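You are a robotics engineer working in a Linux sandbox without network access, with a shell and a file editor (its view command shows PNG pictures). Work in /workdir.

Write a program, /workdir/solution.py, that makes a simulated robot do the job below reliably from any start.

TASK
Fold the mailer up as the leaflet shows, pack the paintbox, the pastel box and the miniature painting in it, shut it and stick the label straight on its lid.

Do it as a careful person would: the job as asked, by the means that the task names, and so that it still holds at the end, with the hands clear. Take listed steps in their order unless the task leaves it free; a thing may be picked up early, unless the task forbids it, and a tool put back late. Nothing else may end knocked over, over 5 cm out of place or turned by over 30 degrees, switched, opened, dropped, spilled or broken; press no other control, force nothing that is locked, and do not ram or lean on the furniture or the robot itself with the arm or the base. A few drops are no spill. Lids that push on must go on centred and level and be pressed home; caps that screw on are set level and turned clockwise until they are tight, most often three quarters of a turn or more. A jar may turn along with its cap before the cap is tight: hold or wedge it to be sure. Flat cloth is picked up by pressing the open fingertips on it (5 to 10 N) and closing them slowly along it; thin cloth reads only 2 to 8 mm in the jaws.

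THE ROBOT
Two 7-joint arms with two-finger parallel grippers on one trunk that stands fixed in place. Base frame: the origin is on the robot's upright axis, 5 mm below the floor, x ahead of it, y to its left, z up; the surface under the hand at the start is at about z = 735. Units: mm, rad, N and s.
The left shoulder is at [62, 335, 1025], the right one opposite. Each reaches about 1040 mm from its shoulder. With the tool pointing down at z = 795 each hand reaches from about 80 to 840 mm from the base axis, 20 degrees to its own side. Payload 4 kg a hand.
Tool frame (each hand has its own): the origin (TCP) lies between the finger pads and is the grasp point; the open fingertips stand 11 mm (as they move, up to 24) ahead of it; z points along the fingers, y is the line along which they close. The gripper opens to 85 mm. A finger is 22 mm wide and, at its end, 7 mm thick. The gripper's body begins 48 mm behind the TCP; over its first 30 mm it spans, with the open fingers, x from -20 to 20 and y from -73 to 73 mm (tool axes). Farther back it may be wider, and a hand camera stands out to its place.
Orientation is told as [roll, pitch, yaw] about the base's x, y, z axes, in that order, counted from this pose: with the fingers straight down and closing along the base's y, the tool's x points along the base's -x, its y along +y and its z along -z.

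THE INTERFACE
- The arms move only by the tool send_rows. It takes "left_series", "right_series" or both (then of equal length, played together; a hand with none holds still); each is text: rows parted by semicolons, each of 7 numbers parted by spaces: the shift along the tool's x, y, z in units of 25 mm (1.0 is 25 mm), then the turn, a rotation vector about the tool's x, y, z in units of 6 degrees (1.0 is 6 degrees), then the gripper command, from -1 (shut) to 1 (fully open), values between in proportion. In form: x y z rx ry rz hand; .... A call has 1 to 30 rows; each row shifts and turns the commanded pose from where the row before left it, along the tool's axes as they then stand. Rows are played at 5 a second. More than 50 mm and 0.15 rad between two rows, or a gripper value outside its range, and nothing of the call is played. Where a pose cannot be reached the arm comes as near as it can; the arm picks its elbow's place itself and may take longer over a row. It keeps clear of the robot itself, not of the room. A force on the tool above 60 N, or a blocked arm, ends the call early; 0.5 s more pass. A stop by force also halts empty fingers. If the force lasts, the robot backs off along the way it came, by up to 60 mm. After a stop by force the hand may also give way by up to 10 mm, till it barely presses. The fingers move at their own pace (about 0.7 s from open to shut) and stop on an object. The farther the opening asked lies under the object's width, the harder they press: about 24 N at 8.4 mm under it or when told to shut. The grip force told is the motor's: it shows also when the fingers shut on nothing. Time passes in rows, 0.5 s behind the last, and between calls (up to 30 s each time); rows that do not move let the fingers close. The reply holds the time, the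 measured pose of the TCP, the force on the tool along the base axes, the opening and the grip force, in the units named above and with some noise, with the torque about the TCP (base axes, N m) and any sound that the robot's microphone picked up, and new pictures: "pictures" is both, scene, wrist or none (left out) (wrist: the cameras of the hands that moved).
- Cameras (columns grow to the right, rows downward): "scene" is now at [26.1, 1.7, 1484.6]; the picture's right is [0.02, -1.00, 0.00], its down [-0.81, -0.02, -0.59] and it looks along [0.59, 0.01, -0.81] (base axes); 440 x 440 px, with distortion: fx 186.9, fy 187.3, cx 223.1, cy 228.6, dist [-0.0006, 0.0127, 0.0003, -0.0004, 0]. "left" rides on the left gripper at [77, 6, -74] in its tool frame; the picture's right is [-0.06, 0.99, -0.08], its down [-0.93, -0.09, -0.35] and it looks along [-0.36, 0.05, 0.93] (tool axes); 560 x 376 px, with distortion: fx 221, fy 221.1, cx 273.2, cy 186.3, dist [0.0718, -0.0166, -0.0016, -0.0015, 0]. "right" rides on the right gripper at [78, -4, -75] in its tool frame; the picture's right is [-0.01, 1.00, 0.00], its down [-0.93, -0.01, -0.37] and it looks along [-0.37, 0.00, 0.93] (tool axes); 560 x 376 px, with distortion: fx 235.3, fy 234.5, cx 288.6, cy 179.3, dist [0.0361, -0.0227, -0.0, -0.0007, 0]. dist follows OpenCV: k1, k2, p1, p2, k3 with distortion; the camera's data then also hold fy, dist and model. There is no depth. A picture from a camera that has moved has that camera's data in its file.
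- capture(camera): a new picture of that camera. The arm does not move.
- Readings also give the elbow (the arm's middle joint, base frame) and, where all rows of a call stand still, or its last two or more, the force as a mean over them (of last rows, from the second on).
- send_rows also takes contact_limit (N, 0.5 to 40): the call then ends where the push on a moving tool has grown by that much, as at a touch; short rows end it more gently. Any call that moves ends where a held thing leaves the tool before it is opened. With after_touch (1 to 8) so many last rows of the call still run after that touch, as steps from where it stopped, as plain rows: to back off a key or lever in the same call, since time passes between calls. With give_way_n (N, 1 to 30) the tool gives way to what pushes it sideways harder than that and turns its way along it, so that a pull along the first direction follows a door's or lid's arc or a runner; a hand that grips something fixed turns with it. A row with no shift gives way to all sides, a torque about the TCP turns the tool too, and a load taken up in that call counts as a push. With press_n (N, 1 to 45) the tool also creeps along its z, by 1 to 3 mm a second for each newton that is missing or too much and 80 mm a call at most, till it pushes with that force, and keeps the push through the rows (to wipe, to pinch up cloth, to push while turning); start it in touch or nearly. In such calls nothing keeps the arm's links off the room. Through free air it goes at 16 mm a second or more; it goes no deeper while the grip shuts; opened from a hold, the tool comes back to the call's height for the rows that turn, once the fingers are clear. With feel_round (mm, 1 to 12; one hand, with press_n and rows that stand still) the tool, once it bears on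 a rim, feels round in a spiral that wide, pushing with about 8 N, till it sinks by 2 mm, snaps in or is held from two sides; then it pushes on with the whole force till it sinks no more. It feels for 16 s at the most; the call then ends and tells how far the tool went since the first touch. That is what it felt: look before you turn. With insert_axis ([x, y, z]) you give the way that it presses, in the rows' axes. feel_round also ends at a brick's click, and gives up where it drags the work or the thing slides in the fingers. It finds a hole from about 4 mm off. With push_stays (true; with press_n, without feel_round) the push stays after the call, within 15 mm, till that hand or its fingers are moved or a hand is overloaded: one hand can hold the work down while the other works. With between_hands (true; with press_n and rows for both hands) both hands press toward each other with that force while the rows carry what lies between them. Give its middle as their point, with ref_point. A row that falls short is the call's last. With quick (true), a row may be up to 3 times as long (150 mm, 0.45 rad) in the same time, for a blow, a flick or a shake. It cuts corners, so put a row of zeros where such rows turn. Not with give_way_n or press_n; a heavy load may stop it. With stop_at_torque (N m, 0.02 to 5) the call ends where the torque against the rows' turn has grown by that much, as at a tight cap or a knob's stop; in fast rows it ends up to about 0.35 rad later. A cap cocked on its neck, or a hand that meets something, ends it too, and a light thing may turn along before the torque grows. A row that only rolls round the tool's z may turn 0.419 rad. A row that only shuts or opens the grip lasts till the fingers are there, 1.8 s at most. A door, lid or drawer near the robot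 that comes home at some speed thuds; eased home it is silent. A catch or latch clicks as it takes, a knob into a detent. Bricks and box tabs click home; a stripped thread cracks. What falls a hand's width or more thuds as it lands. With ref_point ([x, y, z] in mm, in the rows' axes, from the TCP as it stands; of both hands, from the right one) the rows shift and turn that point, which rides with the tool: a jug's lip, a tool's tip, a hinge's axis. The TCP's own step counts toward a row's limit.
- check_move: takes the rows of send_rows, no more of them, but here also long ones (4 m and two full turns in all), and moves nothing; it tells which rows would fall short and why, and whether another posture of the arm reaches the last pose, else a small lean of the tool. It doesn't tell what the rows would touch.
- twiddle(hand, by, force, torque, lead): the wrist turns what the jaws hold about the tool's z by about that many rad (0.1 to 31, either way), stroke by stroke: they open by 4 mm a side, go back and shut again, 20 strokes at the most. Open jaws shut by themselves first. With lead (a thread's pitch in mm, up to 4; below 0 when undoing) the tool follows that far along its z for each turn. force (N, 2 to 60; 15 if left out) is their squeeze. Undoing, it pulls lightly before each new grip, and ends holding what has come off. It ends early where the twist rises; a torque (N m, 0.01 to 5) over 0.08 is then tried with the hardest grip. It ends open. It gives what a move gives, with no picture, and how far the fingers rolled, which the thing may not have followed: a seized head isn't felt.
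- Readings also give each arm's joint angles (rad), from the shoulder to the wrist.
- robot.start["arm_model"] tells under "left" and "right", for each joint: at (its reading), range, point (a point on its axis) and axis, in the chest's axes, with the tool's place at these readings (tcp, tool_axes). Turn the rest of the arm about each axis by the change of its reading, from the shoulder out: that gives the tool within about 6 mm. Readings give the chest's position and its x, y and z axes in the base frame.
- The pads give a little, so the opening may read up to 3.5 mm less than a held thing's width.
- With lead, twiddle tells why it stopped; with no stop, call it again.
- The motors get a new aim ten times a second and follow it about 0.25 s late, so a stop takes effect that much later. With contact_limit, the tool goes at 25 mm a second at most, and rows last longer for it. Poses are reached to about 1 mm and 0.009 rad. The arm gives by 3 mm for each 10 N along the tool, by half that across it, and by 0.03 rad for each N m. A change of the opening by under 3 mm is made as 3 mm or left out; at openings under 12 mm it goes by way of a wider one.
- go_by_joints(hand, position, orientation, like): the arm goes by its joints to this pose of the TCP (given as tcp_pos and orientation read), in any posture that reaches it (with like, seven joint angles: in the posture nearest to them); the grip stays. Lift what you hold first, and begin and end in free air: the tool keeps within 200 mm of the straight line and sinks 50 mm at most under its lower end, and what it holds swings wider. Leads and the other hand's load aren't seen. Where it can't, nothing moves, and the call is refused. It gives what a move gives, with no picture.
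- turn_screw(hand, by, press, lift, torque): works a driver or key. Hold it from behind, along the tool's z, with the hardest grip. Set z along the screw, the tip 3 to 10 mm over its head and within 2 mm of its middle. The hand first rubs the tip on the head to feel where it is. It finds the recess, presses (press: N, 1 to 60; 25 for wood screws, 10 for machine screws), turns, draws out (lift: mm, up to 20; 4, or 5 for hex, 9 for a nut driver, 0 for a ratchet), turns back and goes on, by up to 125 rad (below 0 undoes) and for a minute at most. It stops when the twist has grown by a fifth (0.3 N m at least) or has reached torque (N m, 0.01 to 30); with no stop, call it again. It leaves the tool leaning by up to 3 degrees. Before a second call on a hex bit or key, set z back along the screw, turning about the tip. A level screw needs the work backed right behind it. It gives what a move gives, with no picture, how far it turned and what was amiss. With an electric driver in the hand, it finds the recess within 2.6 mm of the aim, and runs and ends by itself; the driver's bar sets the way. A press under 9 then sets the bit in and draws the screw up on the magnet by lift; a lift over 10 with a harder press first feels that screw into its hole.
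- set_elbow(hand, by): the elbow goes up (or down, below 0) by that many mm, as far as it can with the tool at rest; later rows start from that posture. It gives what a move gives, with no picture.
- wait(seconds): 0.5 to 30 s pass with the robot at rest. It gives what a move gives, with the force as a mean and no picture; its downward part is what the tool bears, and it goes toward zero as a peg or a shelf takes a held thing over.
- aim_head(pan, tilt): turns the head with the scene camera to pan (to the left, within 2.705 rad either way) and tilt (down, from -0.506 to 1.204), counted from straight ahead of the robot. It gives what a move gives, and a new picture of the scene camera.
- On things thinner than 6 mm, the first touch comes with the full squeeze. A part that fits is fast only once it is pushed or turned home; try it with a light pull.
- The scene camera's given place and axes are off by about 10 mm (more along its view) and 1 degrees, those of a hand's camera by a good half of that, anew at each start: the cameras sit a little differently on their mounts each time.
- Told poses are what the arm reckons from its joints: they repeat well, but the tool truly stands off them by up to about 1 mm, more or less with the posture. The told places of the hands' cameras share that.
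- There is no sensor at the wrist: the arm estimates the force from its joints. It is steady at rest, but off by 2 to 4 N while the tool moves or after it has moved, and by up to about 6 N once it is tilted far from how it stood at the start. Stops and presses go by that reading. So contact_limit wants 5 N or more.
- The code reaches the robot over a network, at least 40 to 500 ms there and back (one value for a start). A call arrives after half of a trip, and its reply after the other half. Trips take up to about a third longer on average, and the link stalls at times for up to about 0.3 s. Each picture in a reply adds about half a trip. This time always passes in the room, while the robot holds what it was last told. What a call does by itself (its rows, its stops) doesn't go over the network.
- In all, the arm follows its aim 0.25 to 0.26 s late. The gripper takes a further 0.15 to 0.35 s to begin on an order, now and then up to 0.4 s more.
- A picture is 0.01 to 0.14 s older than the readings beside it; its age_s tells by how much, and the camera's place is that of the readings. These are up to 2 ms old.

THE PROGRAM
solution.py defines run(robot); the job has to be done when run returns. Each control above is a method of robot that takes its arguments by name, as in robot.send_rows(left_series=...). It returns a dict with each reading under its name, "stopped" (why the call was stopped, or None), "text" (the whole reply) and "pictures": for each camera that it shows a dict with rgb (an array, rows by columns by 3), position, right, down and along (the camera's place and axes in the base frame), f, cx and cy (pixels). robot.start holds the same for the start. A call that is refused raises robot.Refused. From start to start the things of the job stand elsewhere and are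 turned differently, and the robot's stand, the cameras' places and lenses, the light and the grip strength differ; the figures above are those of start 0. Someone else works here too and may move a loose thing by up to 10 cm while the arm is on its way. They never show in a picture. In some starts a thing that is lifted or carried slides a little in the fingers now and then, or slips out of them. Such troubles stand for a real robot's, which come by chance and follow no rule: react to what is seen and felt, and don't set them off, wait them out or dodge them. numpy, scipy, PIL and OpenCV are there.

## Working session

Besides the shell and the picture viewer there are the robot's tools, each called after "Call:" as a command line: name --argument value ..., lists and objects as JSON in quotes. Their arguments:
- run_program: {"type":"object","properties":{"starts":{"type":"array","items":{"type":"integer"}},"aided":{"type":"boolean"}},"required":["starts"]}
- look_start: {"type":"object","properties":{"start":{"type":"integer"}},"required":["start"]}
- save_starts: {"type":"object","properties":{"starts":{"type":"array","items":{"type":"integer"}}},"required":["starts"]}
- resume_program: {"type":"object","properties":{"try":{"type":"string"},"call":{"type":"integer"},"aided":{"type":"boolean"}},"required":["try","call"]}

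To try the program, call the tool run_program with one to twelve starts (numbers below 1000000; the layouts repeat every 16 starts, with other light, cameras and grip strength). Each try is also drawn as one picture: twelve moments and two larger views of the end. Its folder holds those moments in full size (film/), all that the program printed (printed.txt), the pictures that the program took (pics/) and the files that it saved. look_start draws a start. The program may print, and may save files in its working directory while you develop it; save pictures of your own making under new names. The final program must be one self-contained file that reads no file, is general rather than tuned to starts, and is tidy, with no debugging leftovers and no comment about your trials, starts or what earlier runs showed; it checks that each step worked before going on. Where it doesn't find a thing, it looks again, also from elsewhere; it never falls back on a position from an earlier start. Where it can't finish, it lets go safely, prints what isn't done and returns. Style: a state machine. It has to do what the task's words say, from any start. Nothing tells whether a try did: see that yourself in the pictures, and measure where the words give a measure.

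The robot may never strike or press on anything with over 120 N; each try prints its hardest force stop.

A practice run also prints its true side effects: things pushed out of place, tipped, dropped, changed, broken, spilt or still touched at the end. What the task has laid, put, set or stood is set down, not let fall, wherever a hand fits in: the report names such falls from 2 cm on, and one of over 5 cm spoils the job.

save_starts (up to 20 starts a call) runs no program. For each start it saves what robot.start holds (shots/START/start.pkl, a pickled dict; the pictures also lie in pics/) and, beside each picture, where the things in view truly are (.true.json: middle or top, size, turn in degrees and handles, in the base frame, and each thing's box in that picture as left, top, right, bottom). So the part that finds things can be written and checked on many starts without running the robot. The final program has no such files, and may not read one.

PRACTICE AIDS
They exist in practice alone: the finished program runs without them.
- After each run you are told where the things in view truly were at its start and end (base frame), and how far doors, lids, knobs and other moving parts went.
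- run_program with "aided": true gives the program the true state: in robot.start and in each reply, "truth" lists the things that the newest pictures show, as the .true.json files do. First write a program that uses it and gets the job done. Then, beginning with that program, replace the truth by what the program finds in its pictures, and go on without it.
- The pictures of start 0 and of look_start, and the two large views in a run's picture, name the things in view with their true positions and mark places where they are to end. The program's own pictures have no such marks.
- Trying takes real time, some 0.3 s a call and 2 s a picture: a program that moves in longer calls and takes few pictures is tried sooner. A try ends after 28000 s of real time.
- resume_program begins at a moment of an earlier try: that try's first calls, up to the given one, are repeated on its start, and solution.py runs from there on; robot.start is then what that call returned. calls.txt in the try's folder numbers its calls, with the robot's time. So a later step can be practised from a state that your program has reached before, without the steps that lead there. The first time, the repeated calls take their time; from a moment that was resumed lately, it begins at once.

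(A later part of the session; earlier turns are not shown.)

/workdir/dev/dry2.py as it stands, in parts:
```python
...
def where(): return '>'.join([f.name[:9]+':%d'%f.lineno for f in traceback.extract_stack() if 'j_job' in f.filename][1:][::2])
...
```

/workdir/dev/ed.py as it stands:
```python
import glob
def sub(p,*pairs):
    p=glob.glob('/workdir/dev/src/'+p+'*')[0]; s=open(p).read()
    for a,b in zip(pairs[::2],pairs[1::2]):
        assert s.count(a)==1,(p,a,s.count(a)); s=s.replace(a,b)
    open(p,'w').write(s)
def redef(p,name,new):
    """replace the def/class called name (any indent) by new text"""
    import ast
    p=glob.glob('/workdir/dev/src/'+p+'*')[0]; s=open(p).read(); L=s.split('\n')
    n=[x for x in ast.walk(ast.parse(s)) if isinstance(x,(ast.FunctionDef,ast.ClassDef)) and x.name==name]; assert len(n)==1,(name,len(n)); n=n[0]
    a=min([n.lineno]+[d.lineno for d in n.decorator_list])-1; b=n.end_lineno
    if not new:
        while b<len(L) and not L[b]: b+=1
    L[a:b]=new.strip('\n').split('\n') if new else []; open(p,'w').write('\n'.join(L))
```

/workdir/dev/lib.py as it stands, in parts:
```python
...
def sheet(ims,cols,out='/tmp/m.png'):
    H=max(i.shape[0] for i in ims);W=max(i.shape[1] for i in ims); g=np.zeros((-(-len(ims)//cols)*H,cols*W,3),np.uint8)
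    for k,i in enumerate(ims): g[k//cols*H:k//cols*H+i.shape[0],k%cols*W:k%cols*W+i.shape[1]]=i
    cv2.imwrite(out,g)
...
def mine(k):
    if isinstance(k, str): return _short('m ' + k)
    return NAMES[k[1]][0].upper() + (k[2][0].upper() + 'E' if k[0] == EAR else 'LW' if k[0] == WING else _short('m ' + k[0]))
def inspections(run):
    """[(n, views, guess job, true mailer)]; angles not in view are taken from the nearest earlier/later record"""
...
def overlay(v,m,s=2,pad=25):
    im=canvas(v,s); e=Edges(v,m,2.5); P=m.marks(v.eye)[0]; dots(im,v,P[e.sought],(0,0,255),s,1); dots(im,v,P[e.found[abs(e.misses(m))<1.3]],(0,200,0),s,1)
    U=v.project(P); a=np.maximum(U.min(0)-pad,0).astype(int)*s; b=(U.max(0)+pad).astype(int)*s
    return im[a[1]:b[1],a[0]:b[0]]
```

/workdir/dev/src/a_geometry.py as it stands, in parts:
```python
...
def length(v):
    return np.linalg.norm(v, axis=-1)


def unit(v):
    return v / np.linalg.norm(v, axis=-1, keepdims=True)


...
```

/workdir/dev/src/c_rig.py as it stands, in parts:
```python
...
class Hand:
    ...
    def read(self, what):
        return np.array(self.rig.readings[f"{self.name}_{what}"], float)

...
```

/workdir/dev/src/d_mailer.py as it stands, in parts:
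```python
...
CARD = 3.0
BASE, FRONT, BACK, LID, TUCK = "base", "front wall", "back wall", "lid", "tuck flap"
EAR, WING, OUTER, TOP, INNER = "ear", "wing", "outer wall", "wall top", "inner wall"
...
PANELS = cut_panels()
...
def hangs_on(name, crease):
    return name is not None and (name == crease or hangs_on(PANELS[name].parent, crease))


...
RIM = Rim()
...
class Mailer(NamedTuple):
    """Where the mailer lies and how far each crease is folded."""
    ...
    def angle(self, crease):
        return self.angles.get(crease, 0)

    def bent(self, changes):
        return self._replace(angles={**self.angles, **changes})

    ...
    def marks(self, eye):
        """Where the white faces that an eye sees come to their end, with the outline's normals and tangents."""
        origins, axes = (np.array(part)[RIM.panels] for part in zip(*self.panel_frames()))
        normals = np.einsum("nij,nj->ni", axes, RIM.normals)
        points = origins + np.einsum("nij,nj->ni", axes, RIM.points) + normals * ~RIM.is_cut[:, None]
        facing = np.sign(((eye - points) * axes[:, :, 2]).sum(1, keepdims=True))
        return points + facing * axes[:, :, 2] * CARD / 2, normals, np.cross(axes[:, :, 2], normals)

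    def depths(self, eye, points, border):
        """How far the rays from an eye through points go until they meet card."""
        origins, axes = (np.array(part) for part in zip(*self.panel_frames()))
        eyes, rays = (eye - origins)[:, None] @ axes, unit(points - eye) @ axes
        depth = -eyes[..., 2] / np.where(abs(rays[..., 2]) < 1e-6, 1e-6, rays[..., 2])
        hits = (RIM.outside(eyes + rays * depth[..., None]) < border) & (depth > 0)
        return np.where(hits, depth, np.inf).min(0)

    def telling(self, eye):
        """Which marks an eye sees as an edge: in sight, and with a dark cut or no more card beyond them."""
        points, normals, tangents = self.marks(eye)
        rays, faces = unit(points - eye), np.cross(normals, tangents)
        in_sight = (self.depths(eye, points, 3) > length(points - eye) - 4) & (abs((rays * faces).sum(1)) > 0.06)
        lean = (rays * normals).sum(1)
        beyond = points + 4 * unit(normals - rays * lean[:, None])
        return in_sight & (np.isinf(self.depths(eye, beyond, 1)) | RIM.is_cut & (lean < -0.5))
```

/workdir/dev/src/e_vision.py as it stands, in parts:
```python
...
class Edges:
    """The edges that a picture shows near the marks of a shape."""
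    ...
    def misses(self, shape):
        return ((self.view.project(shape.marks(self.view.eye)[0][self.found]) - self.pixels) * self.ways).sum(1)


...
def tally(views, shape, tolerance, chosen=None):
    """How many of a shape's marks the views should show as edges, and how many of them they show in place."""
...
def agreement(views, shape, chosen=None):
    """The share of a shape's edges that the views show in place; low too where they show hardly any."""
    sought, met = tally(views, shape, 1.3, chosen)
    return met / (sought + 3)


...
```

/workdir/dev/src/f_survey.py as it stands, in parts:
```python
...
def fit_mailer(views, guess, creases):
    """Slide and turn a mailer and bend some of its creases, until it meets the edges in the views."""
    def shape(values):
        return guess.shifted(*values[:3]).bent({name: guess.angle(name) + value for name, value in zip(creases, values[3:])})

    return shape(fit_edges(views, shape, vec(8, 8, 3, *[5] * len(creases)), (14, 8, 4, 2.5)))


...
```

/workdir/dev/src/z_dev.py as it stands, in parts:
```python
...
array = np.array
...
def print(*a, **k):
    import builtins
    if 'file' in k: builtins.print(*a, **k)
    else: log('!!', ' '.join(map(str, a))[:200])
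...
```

View /tmp/m.png

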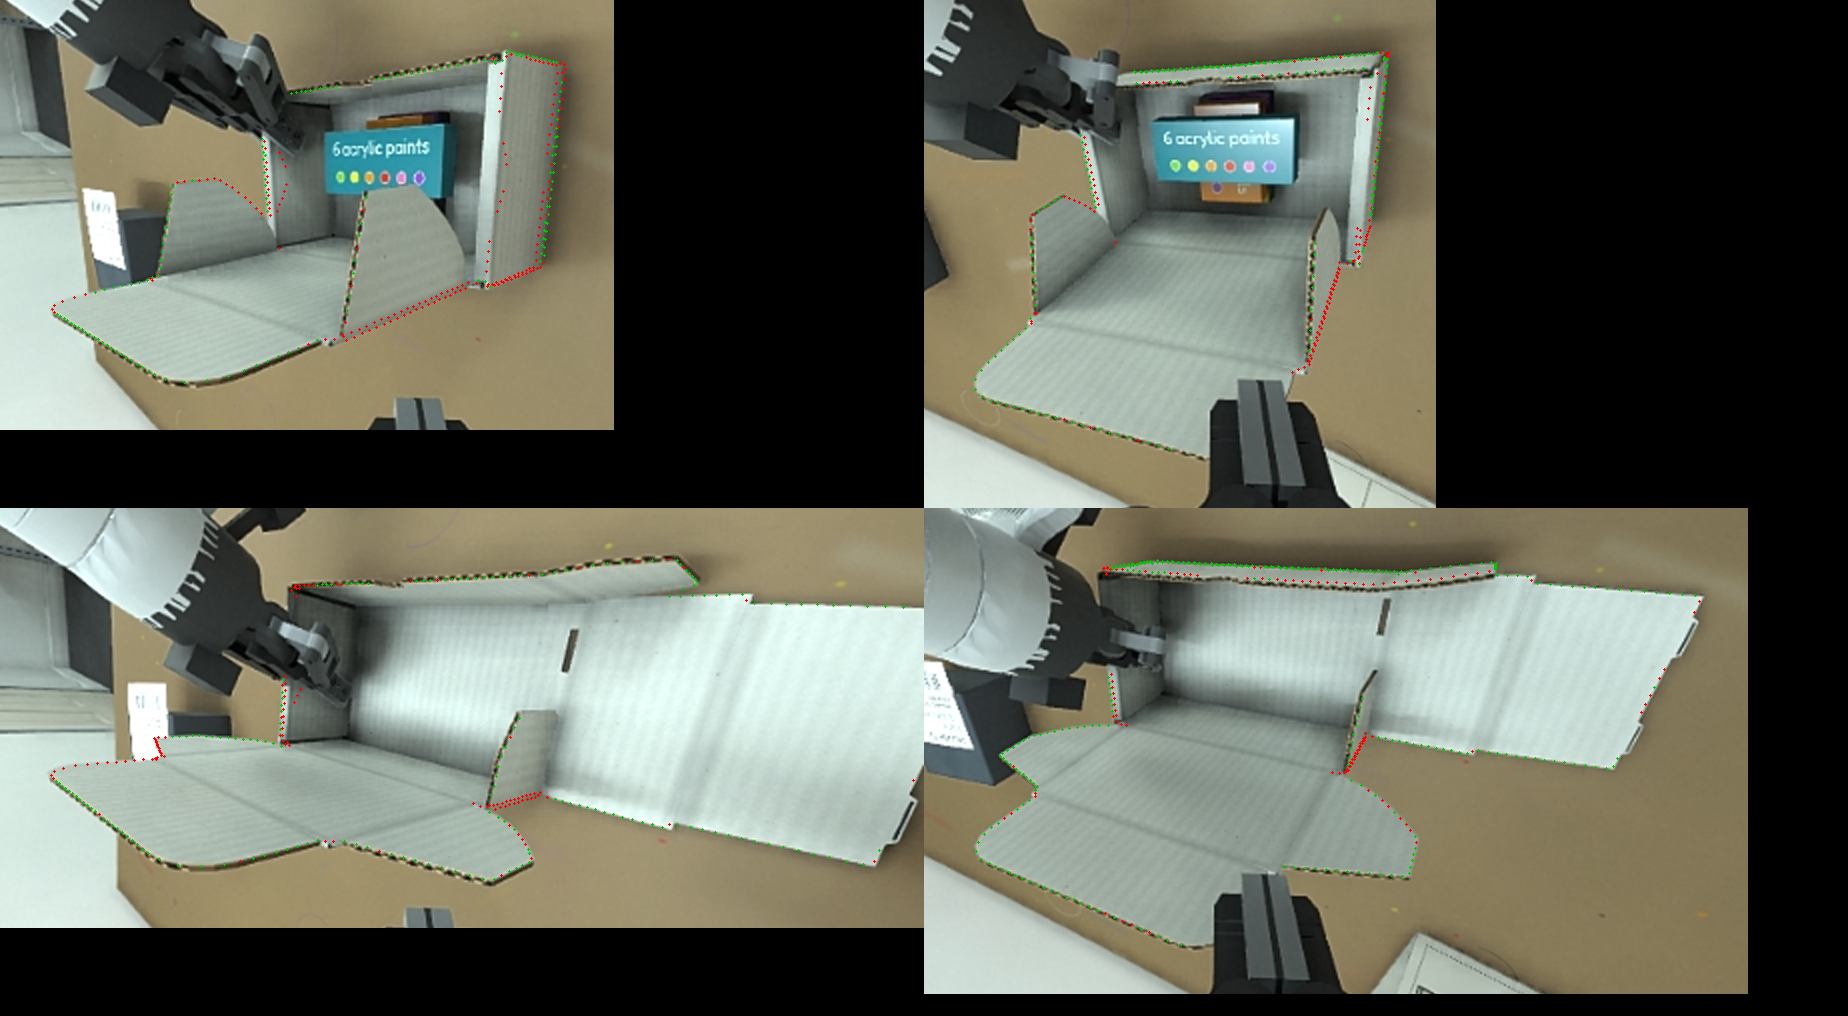

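```bash
cd /workdir; python3 - <<'E'
exec(open('/workdir/dev/ed.py').read())
sub('d','''        points = origins + np.einsum("nij,nj->ni", axes, RIM.points) + normals * ~RIM.is_cut[:, None]
        facing = np.sign(((eye - points) * axes[:, :, 2]).sum(1, keepdims=True))
        return points + facing * axes[:, :, 2] * CARD / 2, normals, np.cross(axes[:, :, 2], normals)''',
'''        points, tangents = origins + np.einsum("nij,nj->ni", axes, RIM.points), np.cross(axes[:, :, 2], normals)
        facing = np.sign(((eye - points) * axes[:, :, 2]).sum(1, keepdims=True))
        bulges = np.where(RIM.is_cut[:, None], axes[:, :, 2], unit(np.cross(tangents, eye - points)))
        return points + facing * bulges * CARD / 2, normals, tangents''')
E
cat > /tmp/ins.py <<'E'
import os; os.environ['OMP_NUM_THREADS']=os.environ['OPENBLAS_NUM_THREADS']='1'
exec(open('/workdir/dev/lib.py').read())
def cases(run):
    I=inspections(run); out=[]
    for i,(n,v,j,t) in enumerate(I):
        g=j['mailer']; A={}
        for c in g.angles:
            if c in t.angles: A[c]=t.angles[c]; continue
            b=[x[3].angles[c] for x in I[:i] if c in x[3].angles][-1:]; a=[x[3].angles[c] for x in I[i:] if c in x[3].angles][:1]
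            A[c]=90 if c in j['locked_creases'] else min(a+b or [g.angles[c]],key=lambda x:abs(x-g.angles[c]))
            if c[0]==WING and abs(A[c])<5: A[c]=93
        out.append((n,v,j,t._replace(angles=A)))
    return out
E
python3 - <<'E'
exec(open('/tmp/ins.py').read())
from collections import defaultdict
D=defaultdict(list); tell=Mailer.telling; names=list(PANELS)
for s in (42,45,49):
    for n,v,j,t in cases(f'057_start{s}')[8::2]:
        Mailer.telling=lambda s,e:tell(s,e)&RIM.is_cut
        m=fit_mailer(v,t,[]); Mailer.telling=tell
        for a in v:
            e=Edges(a,m,4); P=m.marks(a.eye)[0][e.found]; mm=-e.misses(m)*length(P-a.eye)/a.focal[0]
            for k,x in zip(e.found,mm):
                nm=names[RIM.panels[k]]; nn=RIM.normals[k].round()
                if t.angle(nm)>60 or not RIM.is_cut[k] or nm in (LID,TUCK): D[mine(nm).lstrip('R') if not isinstance(nm,str) and nm[1]>0 else mine(nm)[1:] if not isinstance(nm,str) else mine(nm),int(abs(nn[0]) if nm==BASE else nn[0]*np.sign(RIM.points[k,0])),int(nn[1]),'cut' if RIM.is_cut[k] else 'crease'].append(x)
for k in sorted(D):
    if len(D[k])>40: print(*k,len(D[k]),np.percentile(D[k],[15,50,85]))
E
```

```text
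B 0 -1 crease 2376 [-0.7 -0.4  0.1]
B 1 0 crease 1142 [-1.2 -0.7 -0.3]
BE -1 0 crease 155 [-0.7 -0.5 -0.3]
BE 0 -1 cut 106 [3.2 3.5 4. ]
BE 0 1 cut 333 [-0.1  0.2  0.7]
BW 0 1 crease 51 [-2.  -1.7 -0.9]
BW 1 0 crease 188 [-0.8 -0.5 -0.2]
FE -1 0 crease 460 [-0.9 -0.5  0.3]
FE 0 -1 cut 160 [-0.1  0.3  1.3]
FE 0 1 cut 83 [3.  3.5 4.3]
FW 0 -1 cut 3225 [0.  0.3 0.7]
FW 0 1 crease 2007 [-0.7 -0.4 -0.1]
FW 1 0 crease 189 [-1.  -0.6  0.8]
IW -1 0 crease 325 [3.9 4.9 5.6]
IW 0 -1 cut 41 [-1.2  0.1  0.7]
L 0 -1 crease 54 [-2.1 -1.7 -1. ]
L 0 1 crease 68 [-0.5 -0.2  1.7]
L 0 1 cut 50 [2.  2.6 3.2]
L 1 0 crease 143 [-1.5 -0.7  0.8]
L 1 0 cut 137 [-0.4  0.1  1. ]
LW -1 0 crease 50 [-2.9 -0.6 -0.4]
LW 0 1 cut 628 [-0.2  0.1  0.6]
LW 1 0 cut 130 [-0.9 -0.6 -0.4]
OW -1 0 crease 1106 [-1.2 -0.7 -0.3]
OW 0 -1 cut 679 [-1.4 -0.3  0.2]
OW 0 1 cut 218 [-0.5  0.2  0.4]
OW 1 0 crease 1045 [0.1 0.4 1.1]
OW 1 0 cut 92 [2.4 3.1 4.4]
TF 0 1 cut 2453 [-0.5 -0.2  0. ]
TF 1 0 cut 1494 [-0.3  0.1  0.5]
TF 1 1 cut 245 [-0.5 -0.2  0.2]
WT -1 0 crease 1206 [0.  0.4 1.1]
```

```bash
cd /workdir; python3 - <<'E'
exec(open('/workdir/dev/ed.py').read())
sub('d','axes[:, :, 2], unit(np.cross(tangents, eye - points)))','axes[:, :, 2] * CARD / 2, unit(np.cross(tangents, eye - points)))','facing * bulges * CARD / 2','facing * bulges',
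'''        in_sight = (self.depths(eye, points, 3) > length(points - eye) - 4) & (abs((rays * faces).sum(1)) > 0.06)''',
'''        cover = length(points - eye) - self.depths(eye, points, 3)
        in_sight = (cover < np.where(RIM.is_cut, 0.5, 4)) & (abs((rays * faces).sum(1)) > 0.06)''',
'points + 4 * unit(','points + np.where(RIM.is_cut, 4, 1.5)[:, None] * unit(')
E
cat > /tmp/t1.py <<'E'
exec(open('/tmp/ins.py').read())
def f(s):
    out=[];A=[]
    for n,v,j,t in cases(f'057_start{s}')[6:]:
        cs=[c for c in t.angles if c not in j['locked_creases']]
        m=fit_mailer(v,t._replace(frame=t.frame),cs); A.append(agreement(v,m)); s0,m0=tally(v,m,1.3)
        o=['%s%+d'%(mine(c),m.angle(c)-t.angle(c)) for c in cs if abs(m.angle(c)-t.angle(c))>4]
        for c in cs:
            if agreement(v,m,np.array([hangs_on(k,c) for k in PANELS])[RIM.panels])<0.6:
                b=max((m.bent({c:a}) for a in range(-20,125,4)),key=partial(evidence,v,3))
                if abs(b.angle(c)-m.angle(c))>4:
                    b=fit_mailer(v,b,cs); s1,m1=tally(v,b,1.3)
                    if m1-m0-.4*(s1-s0)>4 and abs(b.angle(c)-m.angle(c))>4: o.append('[%s %d>%d %+d/%+d]'%(mine(c),m.angle(c),b.angle(c),m1-m0,s1-s0))
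        if o: out.append('%d:%s'%(n,' '.join(o)))
    return '%d %s '%(s,np.percentile(A,[0,10,50])*100)+' '.join(out)
import multiprocessing as mp
with mp.Pool(2) as p:
    for l in p.imap(f,(42,45,41,47)): print(l)
E
time python3 /tmp/t1.py
```

```text
42 [54.7 73.2 81.3] 324:BW-7 453:[RBE 84>24 +14/+19] [ROW 64>50 +52/+7] 479:LBE-5 [LBE 85>-11 +32/-43] 810:[LLW 92>28 -16/-78] 817:[LLW 92>25 -9/-88] 833:[LLW 93>25 -22/-87] 844:[LLW 92>24 -28/-87] 937:[RLW 91>124 +31/+34] [LLW 92>80 +33/+46]
45 [55.7 56.7 74.7] 348:BW-5 501:[RWT 74>81 +16/+15] [RIW 105>110 +14/+20] 559:[LBE 90>28 -18/-61] 619:[LBE 90>29 -17/-64] 838:L+4 [LLW 93>28 -14/-76] 849:[LLW 93>28 -20/-69] 860:L+4 [LLW 92>28 -22/-76] 896:[LLW 93>24 -12/-93] 903:[LLW 93>24 -24/-80] 928:[LLW 96>28 -25/-77] 937:L+4 [LLW 95>28 -21/-78] 947:L+4 [LLW 96>28 -20/-75] 975:[LLW 95>24 -11/-96] 982:L+4 [LLW 95>28 -18/-76] 995:L+4 [LLW 95>28 -9/-76] 1007:[LLW 96>28 -20/-75] 1016:L+4 [LLW 96>28 -8/-77] 1026:[LLW 96>28 -22/-76] 1038:L+4 [LLW 96>28 -11/-74]
41 [60.1 73.4 83.1] 407:[RFE 54>63 +5/+1] 494:ROW+4 [ROW 79>50 +89/+9] 537:RWT-5 RIW-7 722:[LFE 90>7 +3/-8] 746:[LFE 90>6 +5/-9] 770:[LFE 90>0 +2/-16] 816:[LFE 90>6 +5/-17]
47 [77.8 78.6 82.9] 
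real	2m42.011s
user	4m34.200s
sys	0m40.405s
```

```bash
cd /workdir; python3 - <<'E'
exec(open('/tmp/ins.py').read())
I={n:(v,j,t) for n,v,j,t in cases('057_start42')}
ims=[]
for n in (844,937):
    v,j,t=I[n]; m=fit_mailer(v,t,[]); ims+=[overlay(a,m,2,8) for a in v]
sheet(ims,2)
E
```

```text
(no output)
```

View /tmp/m.png

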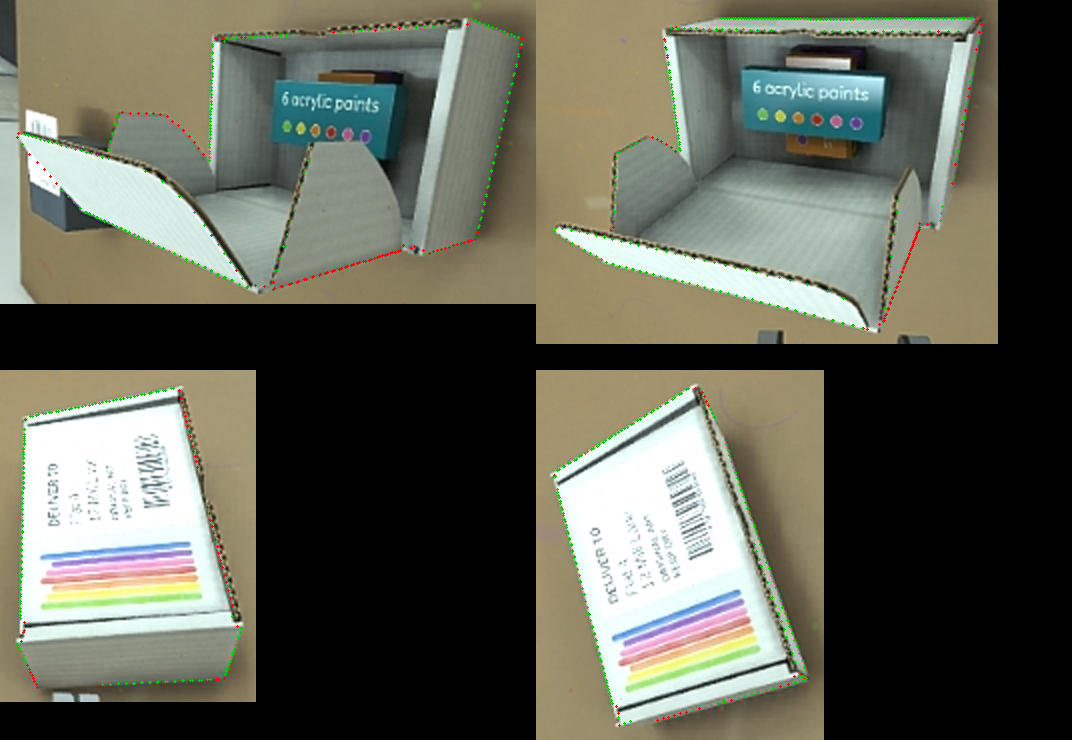

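```bash
cd /workdir && wc -l dev/src/*.py
```

```text
   183 dev/src/a_geometry.py
   164 dev/src/b_arm.py
   221 dev/src/c_rig.py
   158 dev/src/d_mailer.py
   162 dev/src/e_vision.py
   222 dev/src/f_survey.py
   227 dev/src/g_moves.py
   143 dev/src/h_plan.py
   709 dev/src/j_job.py
    82 dev/src/z_dev.py
  2271 total
```

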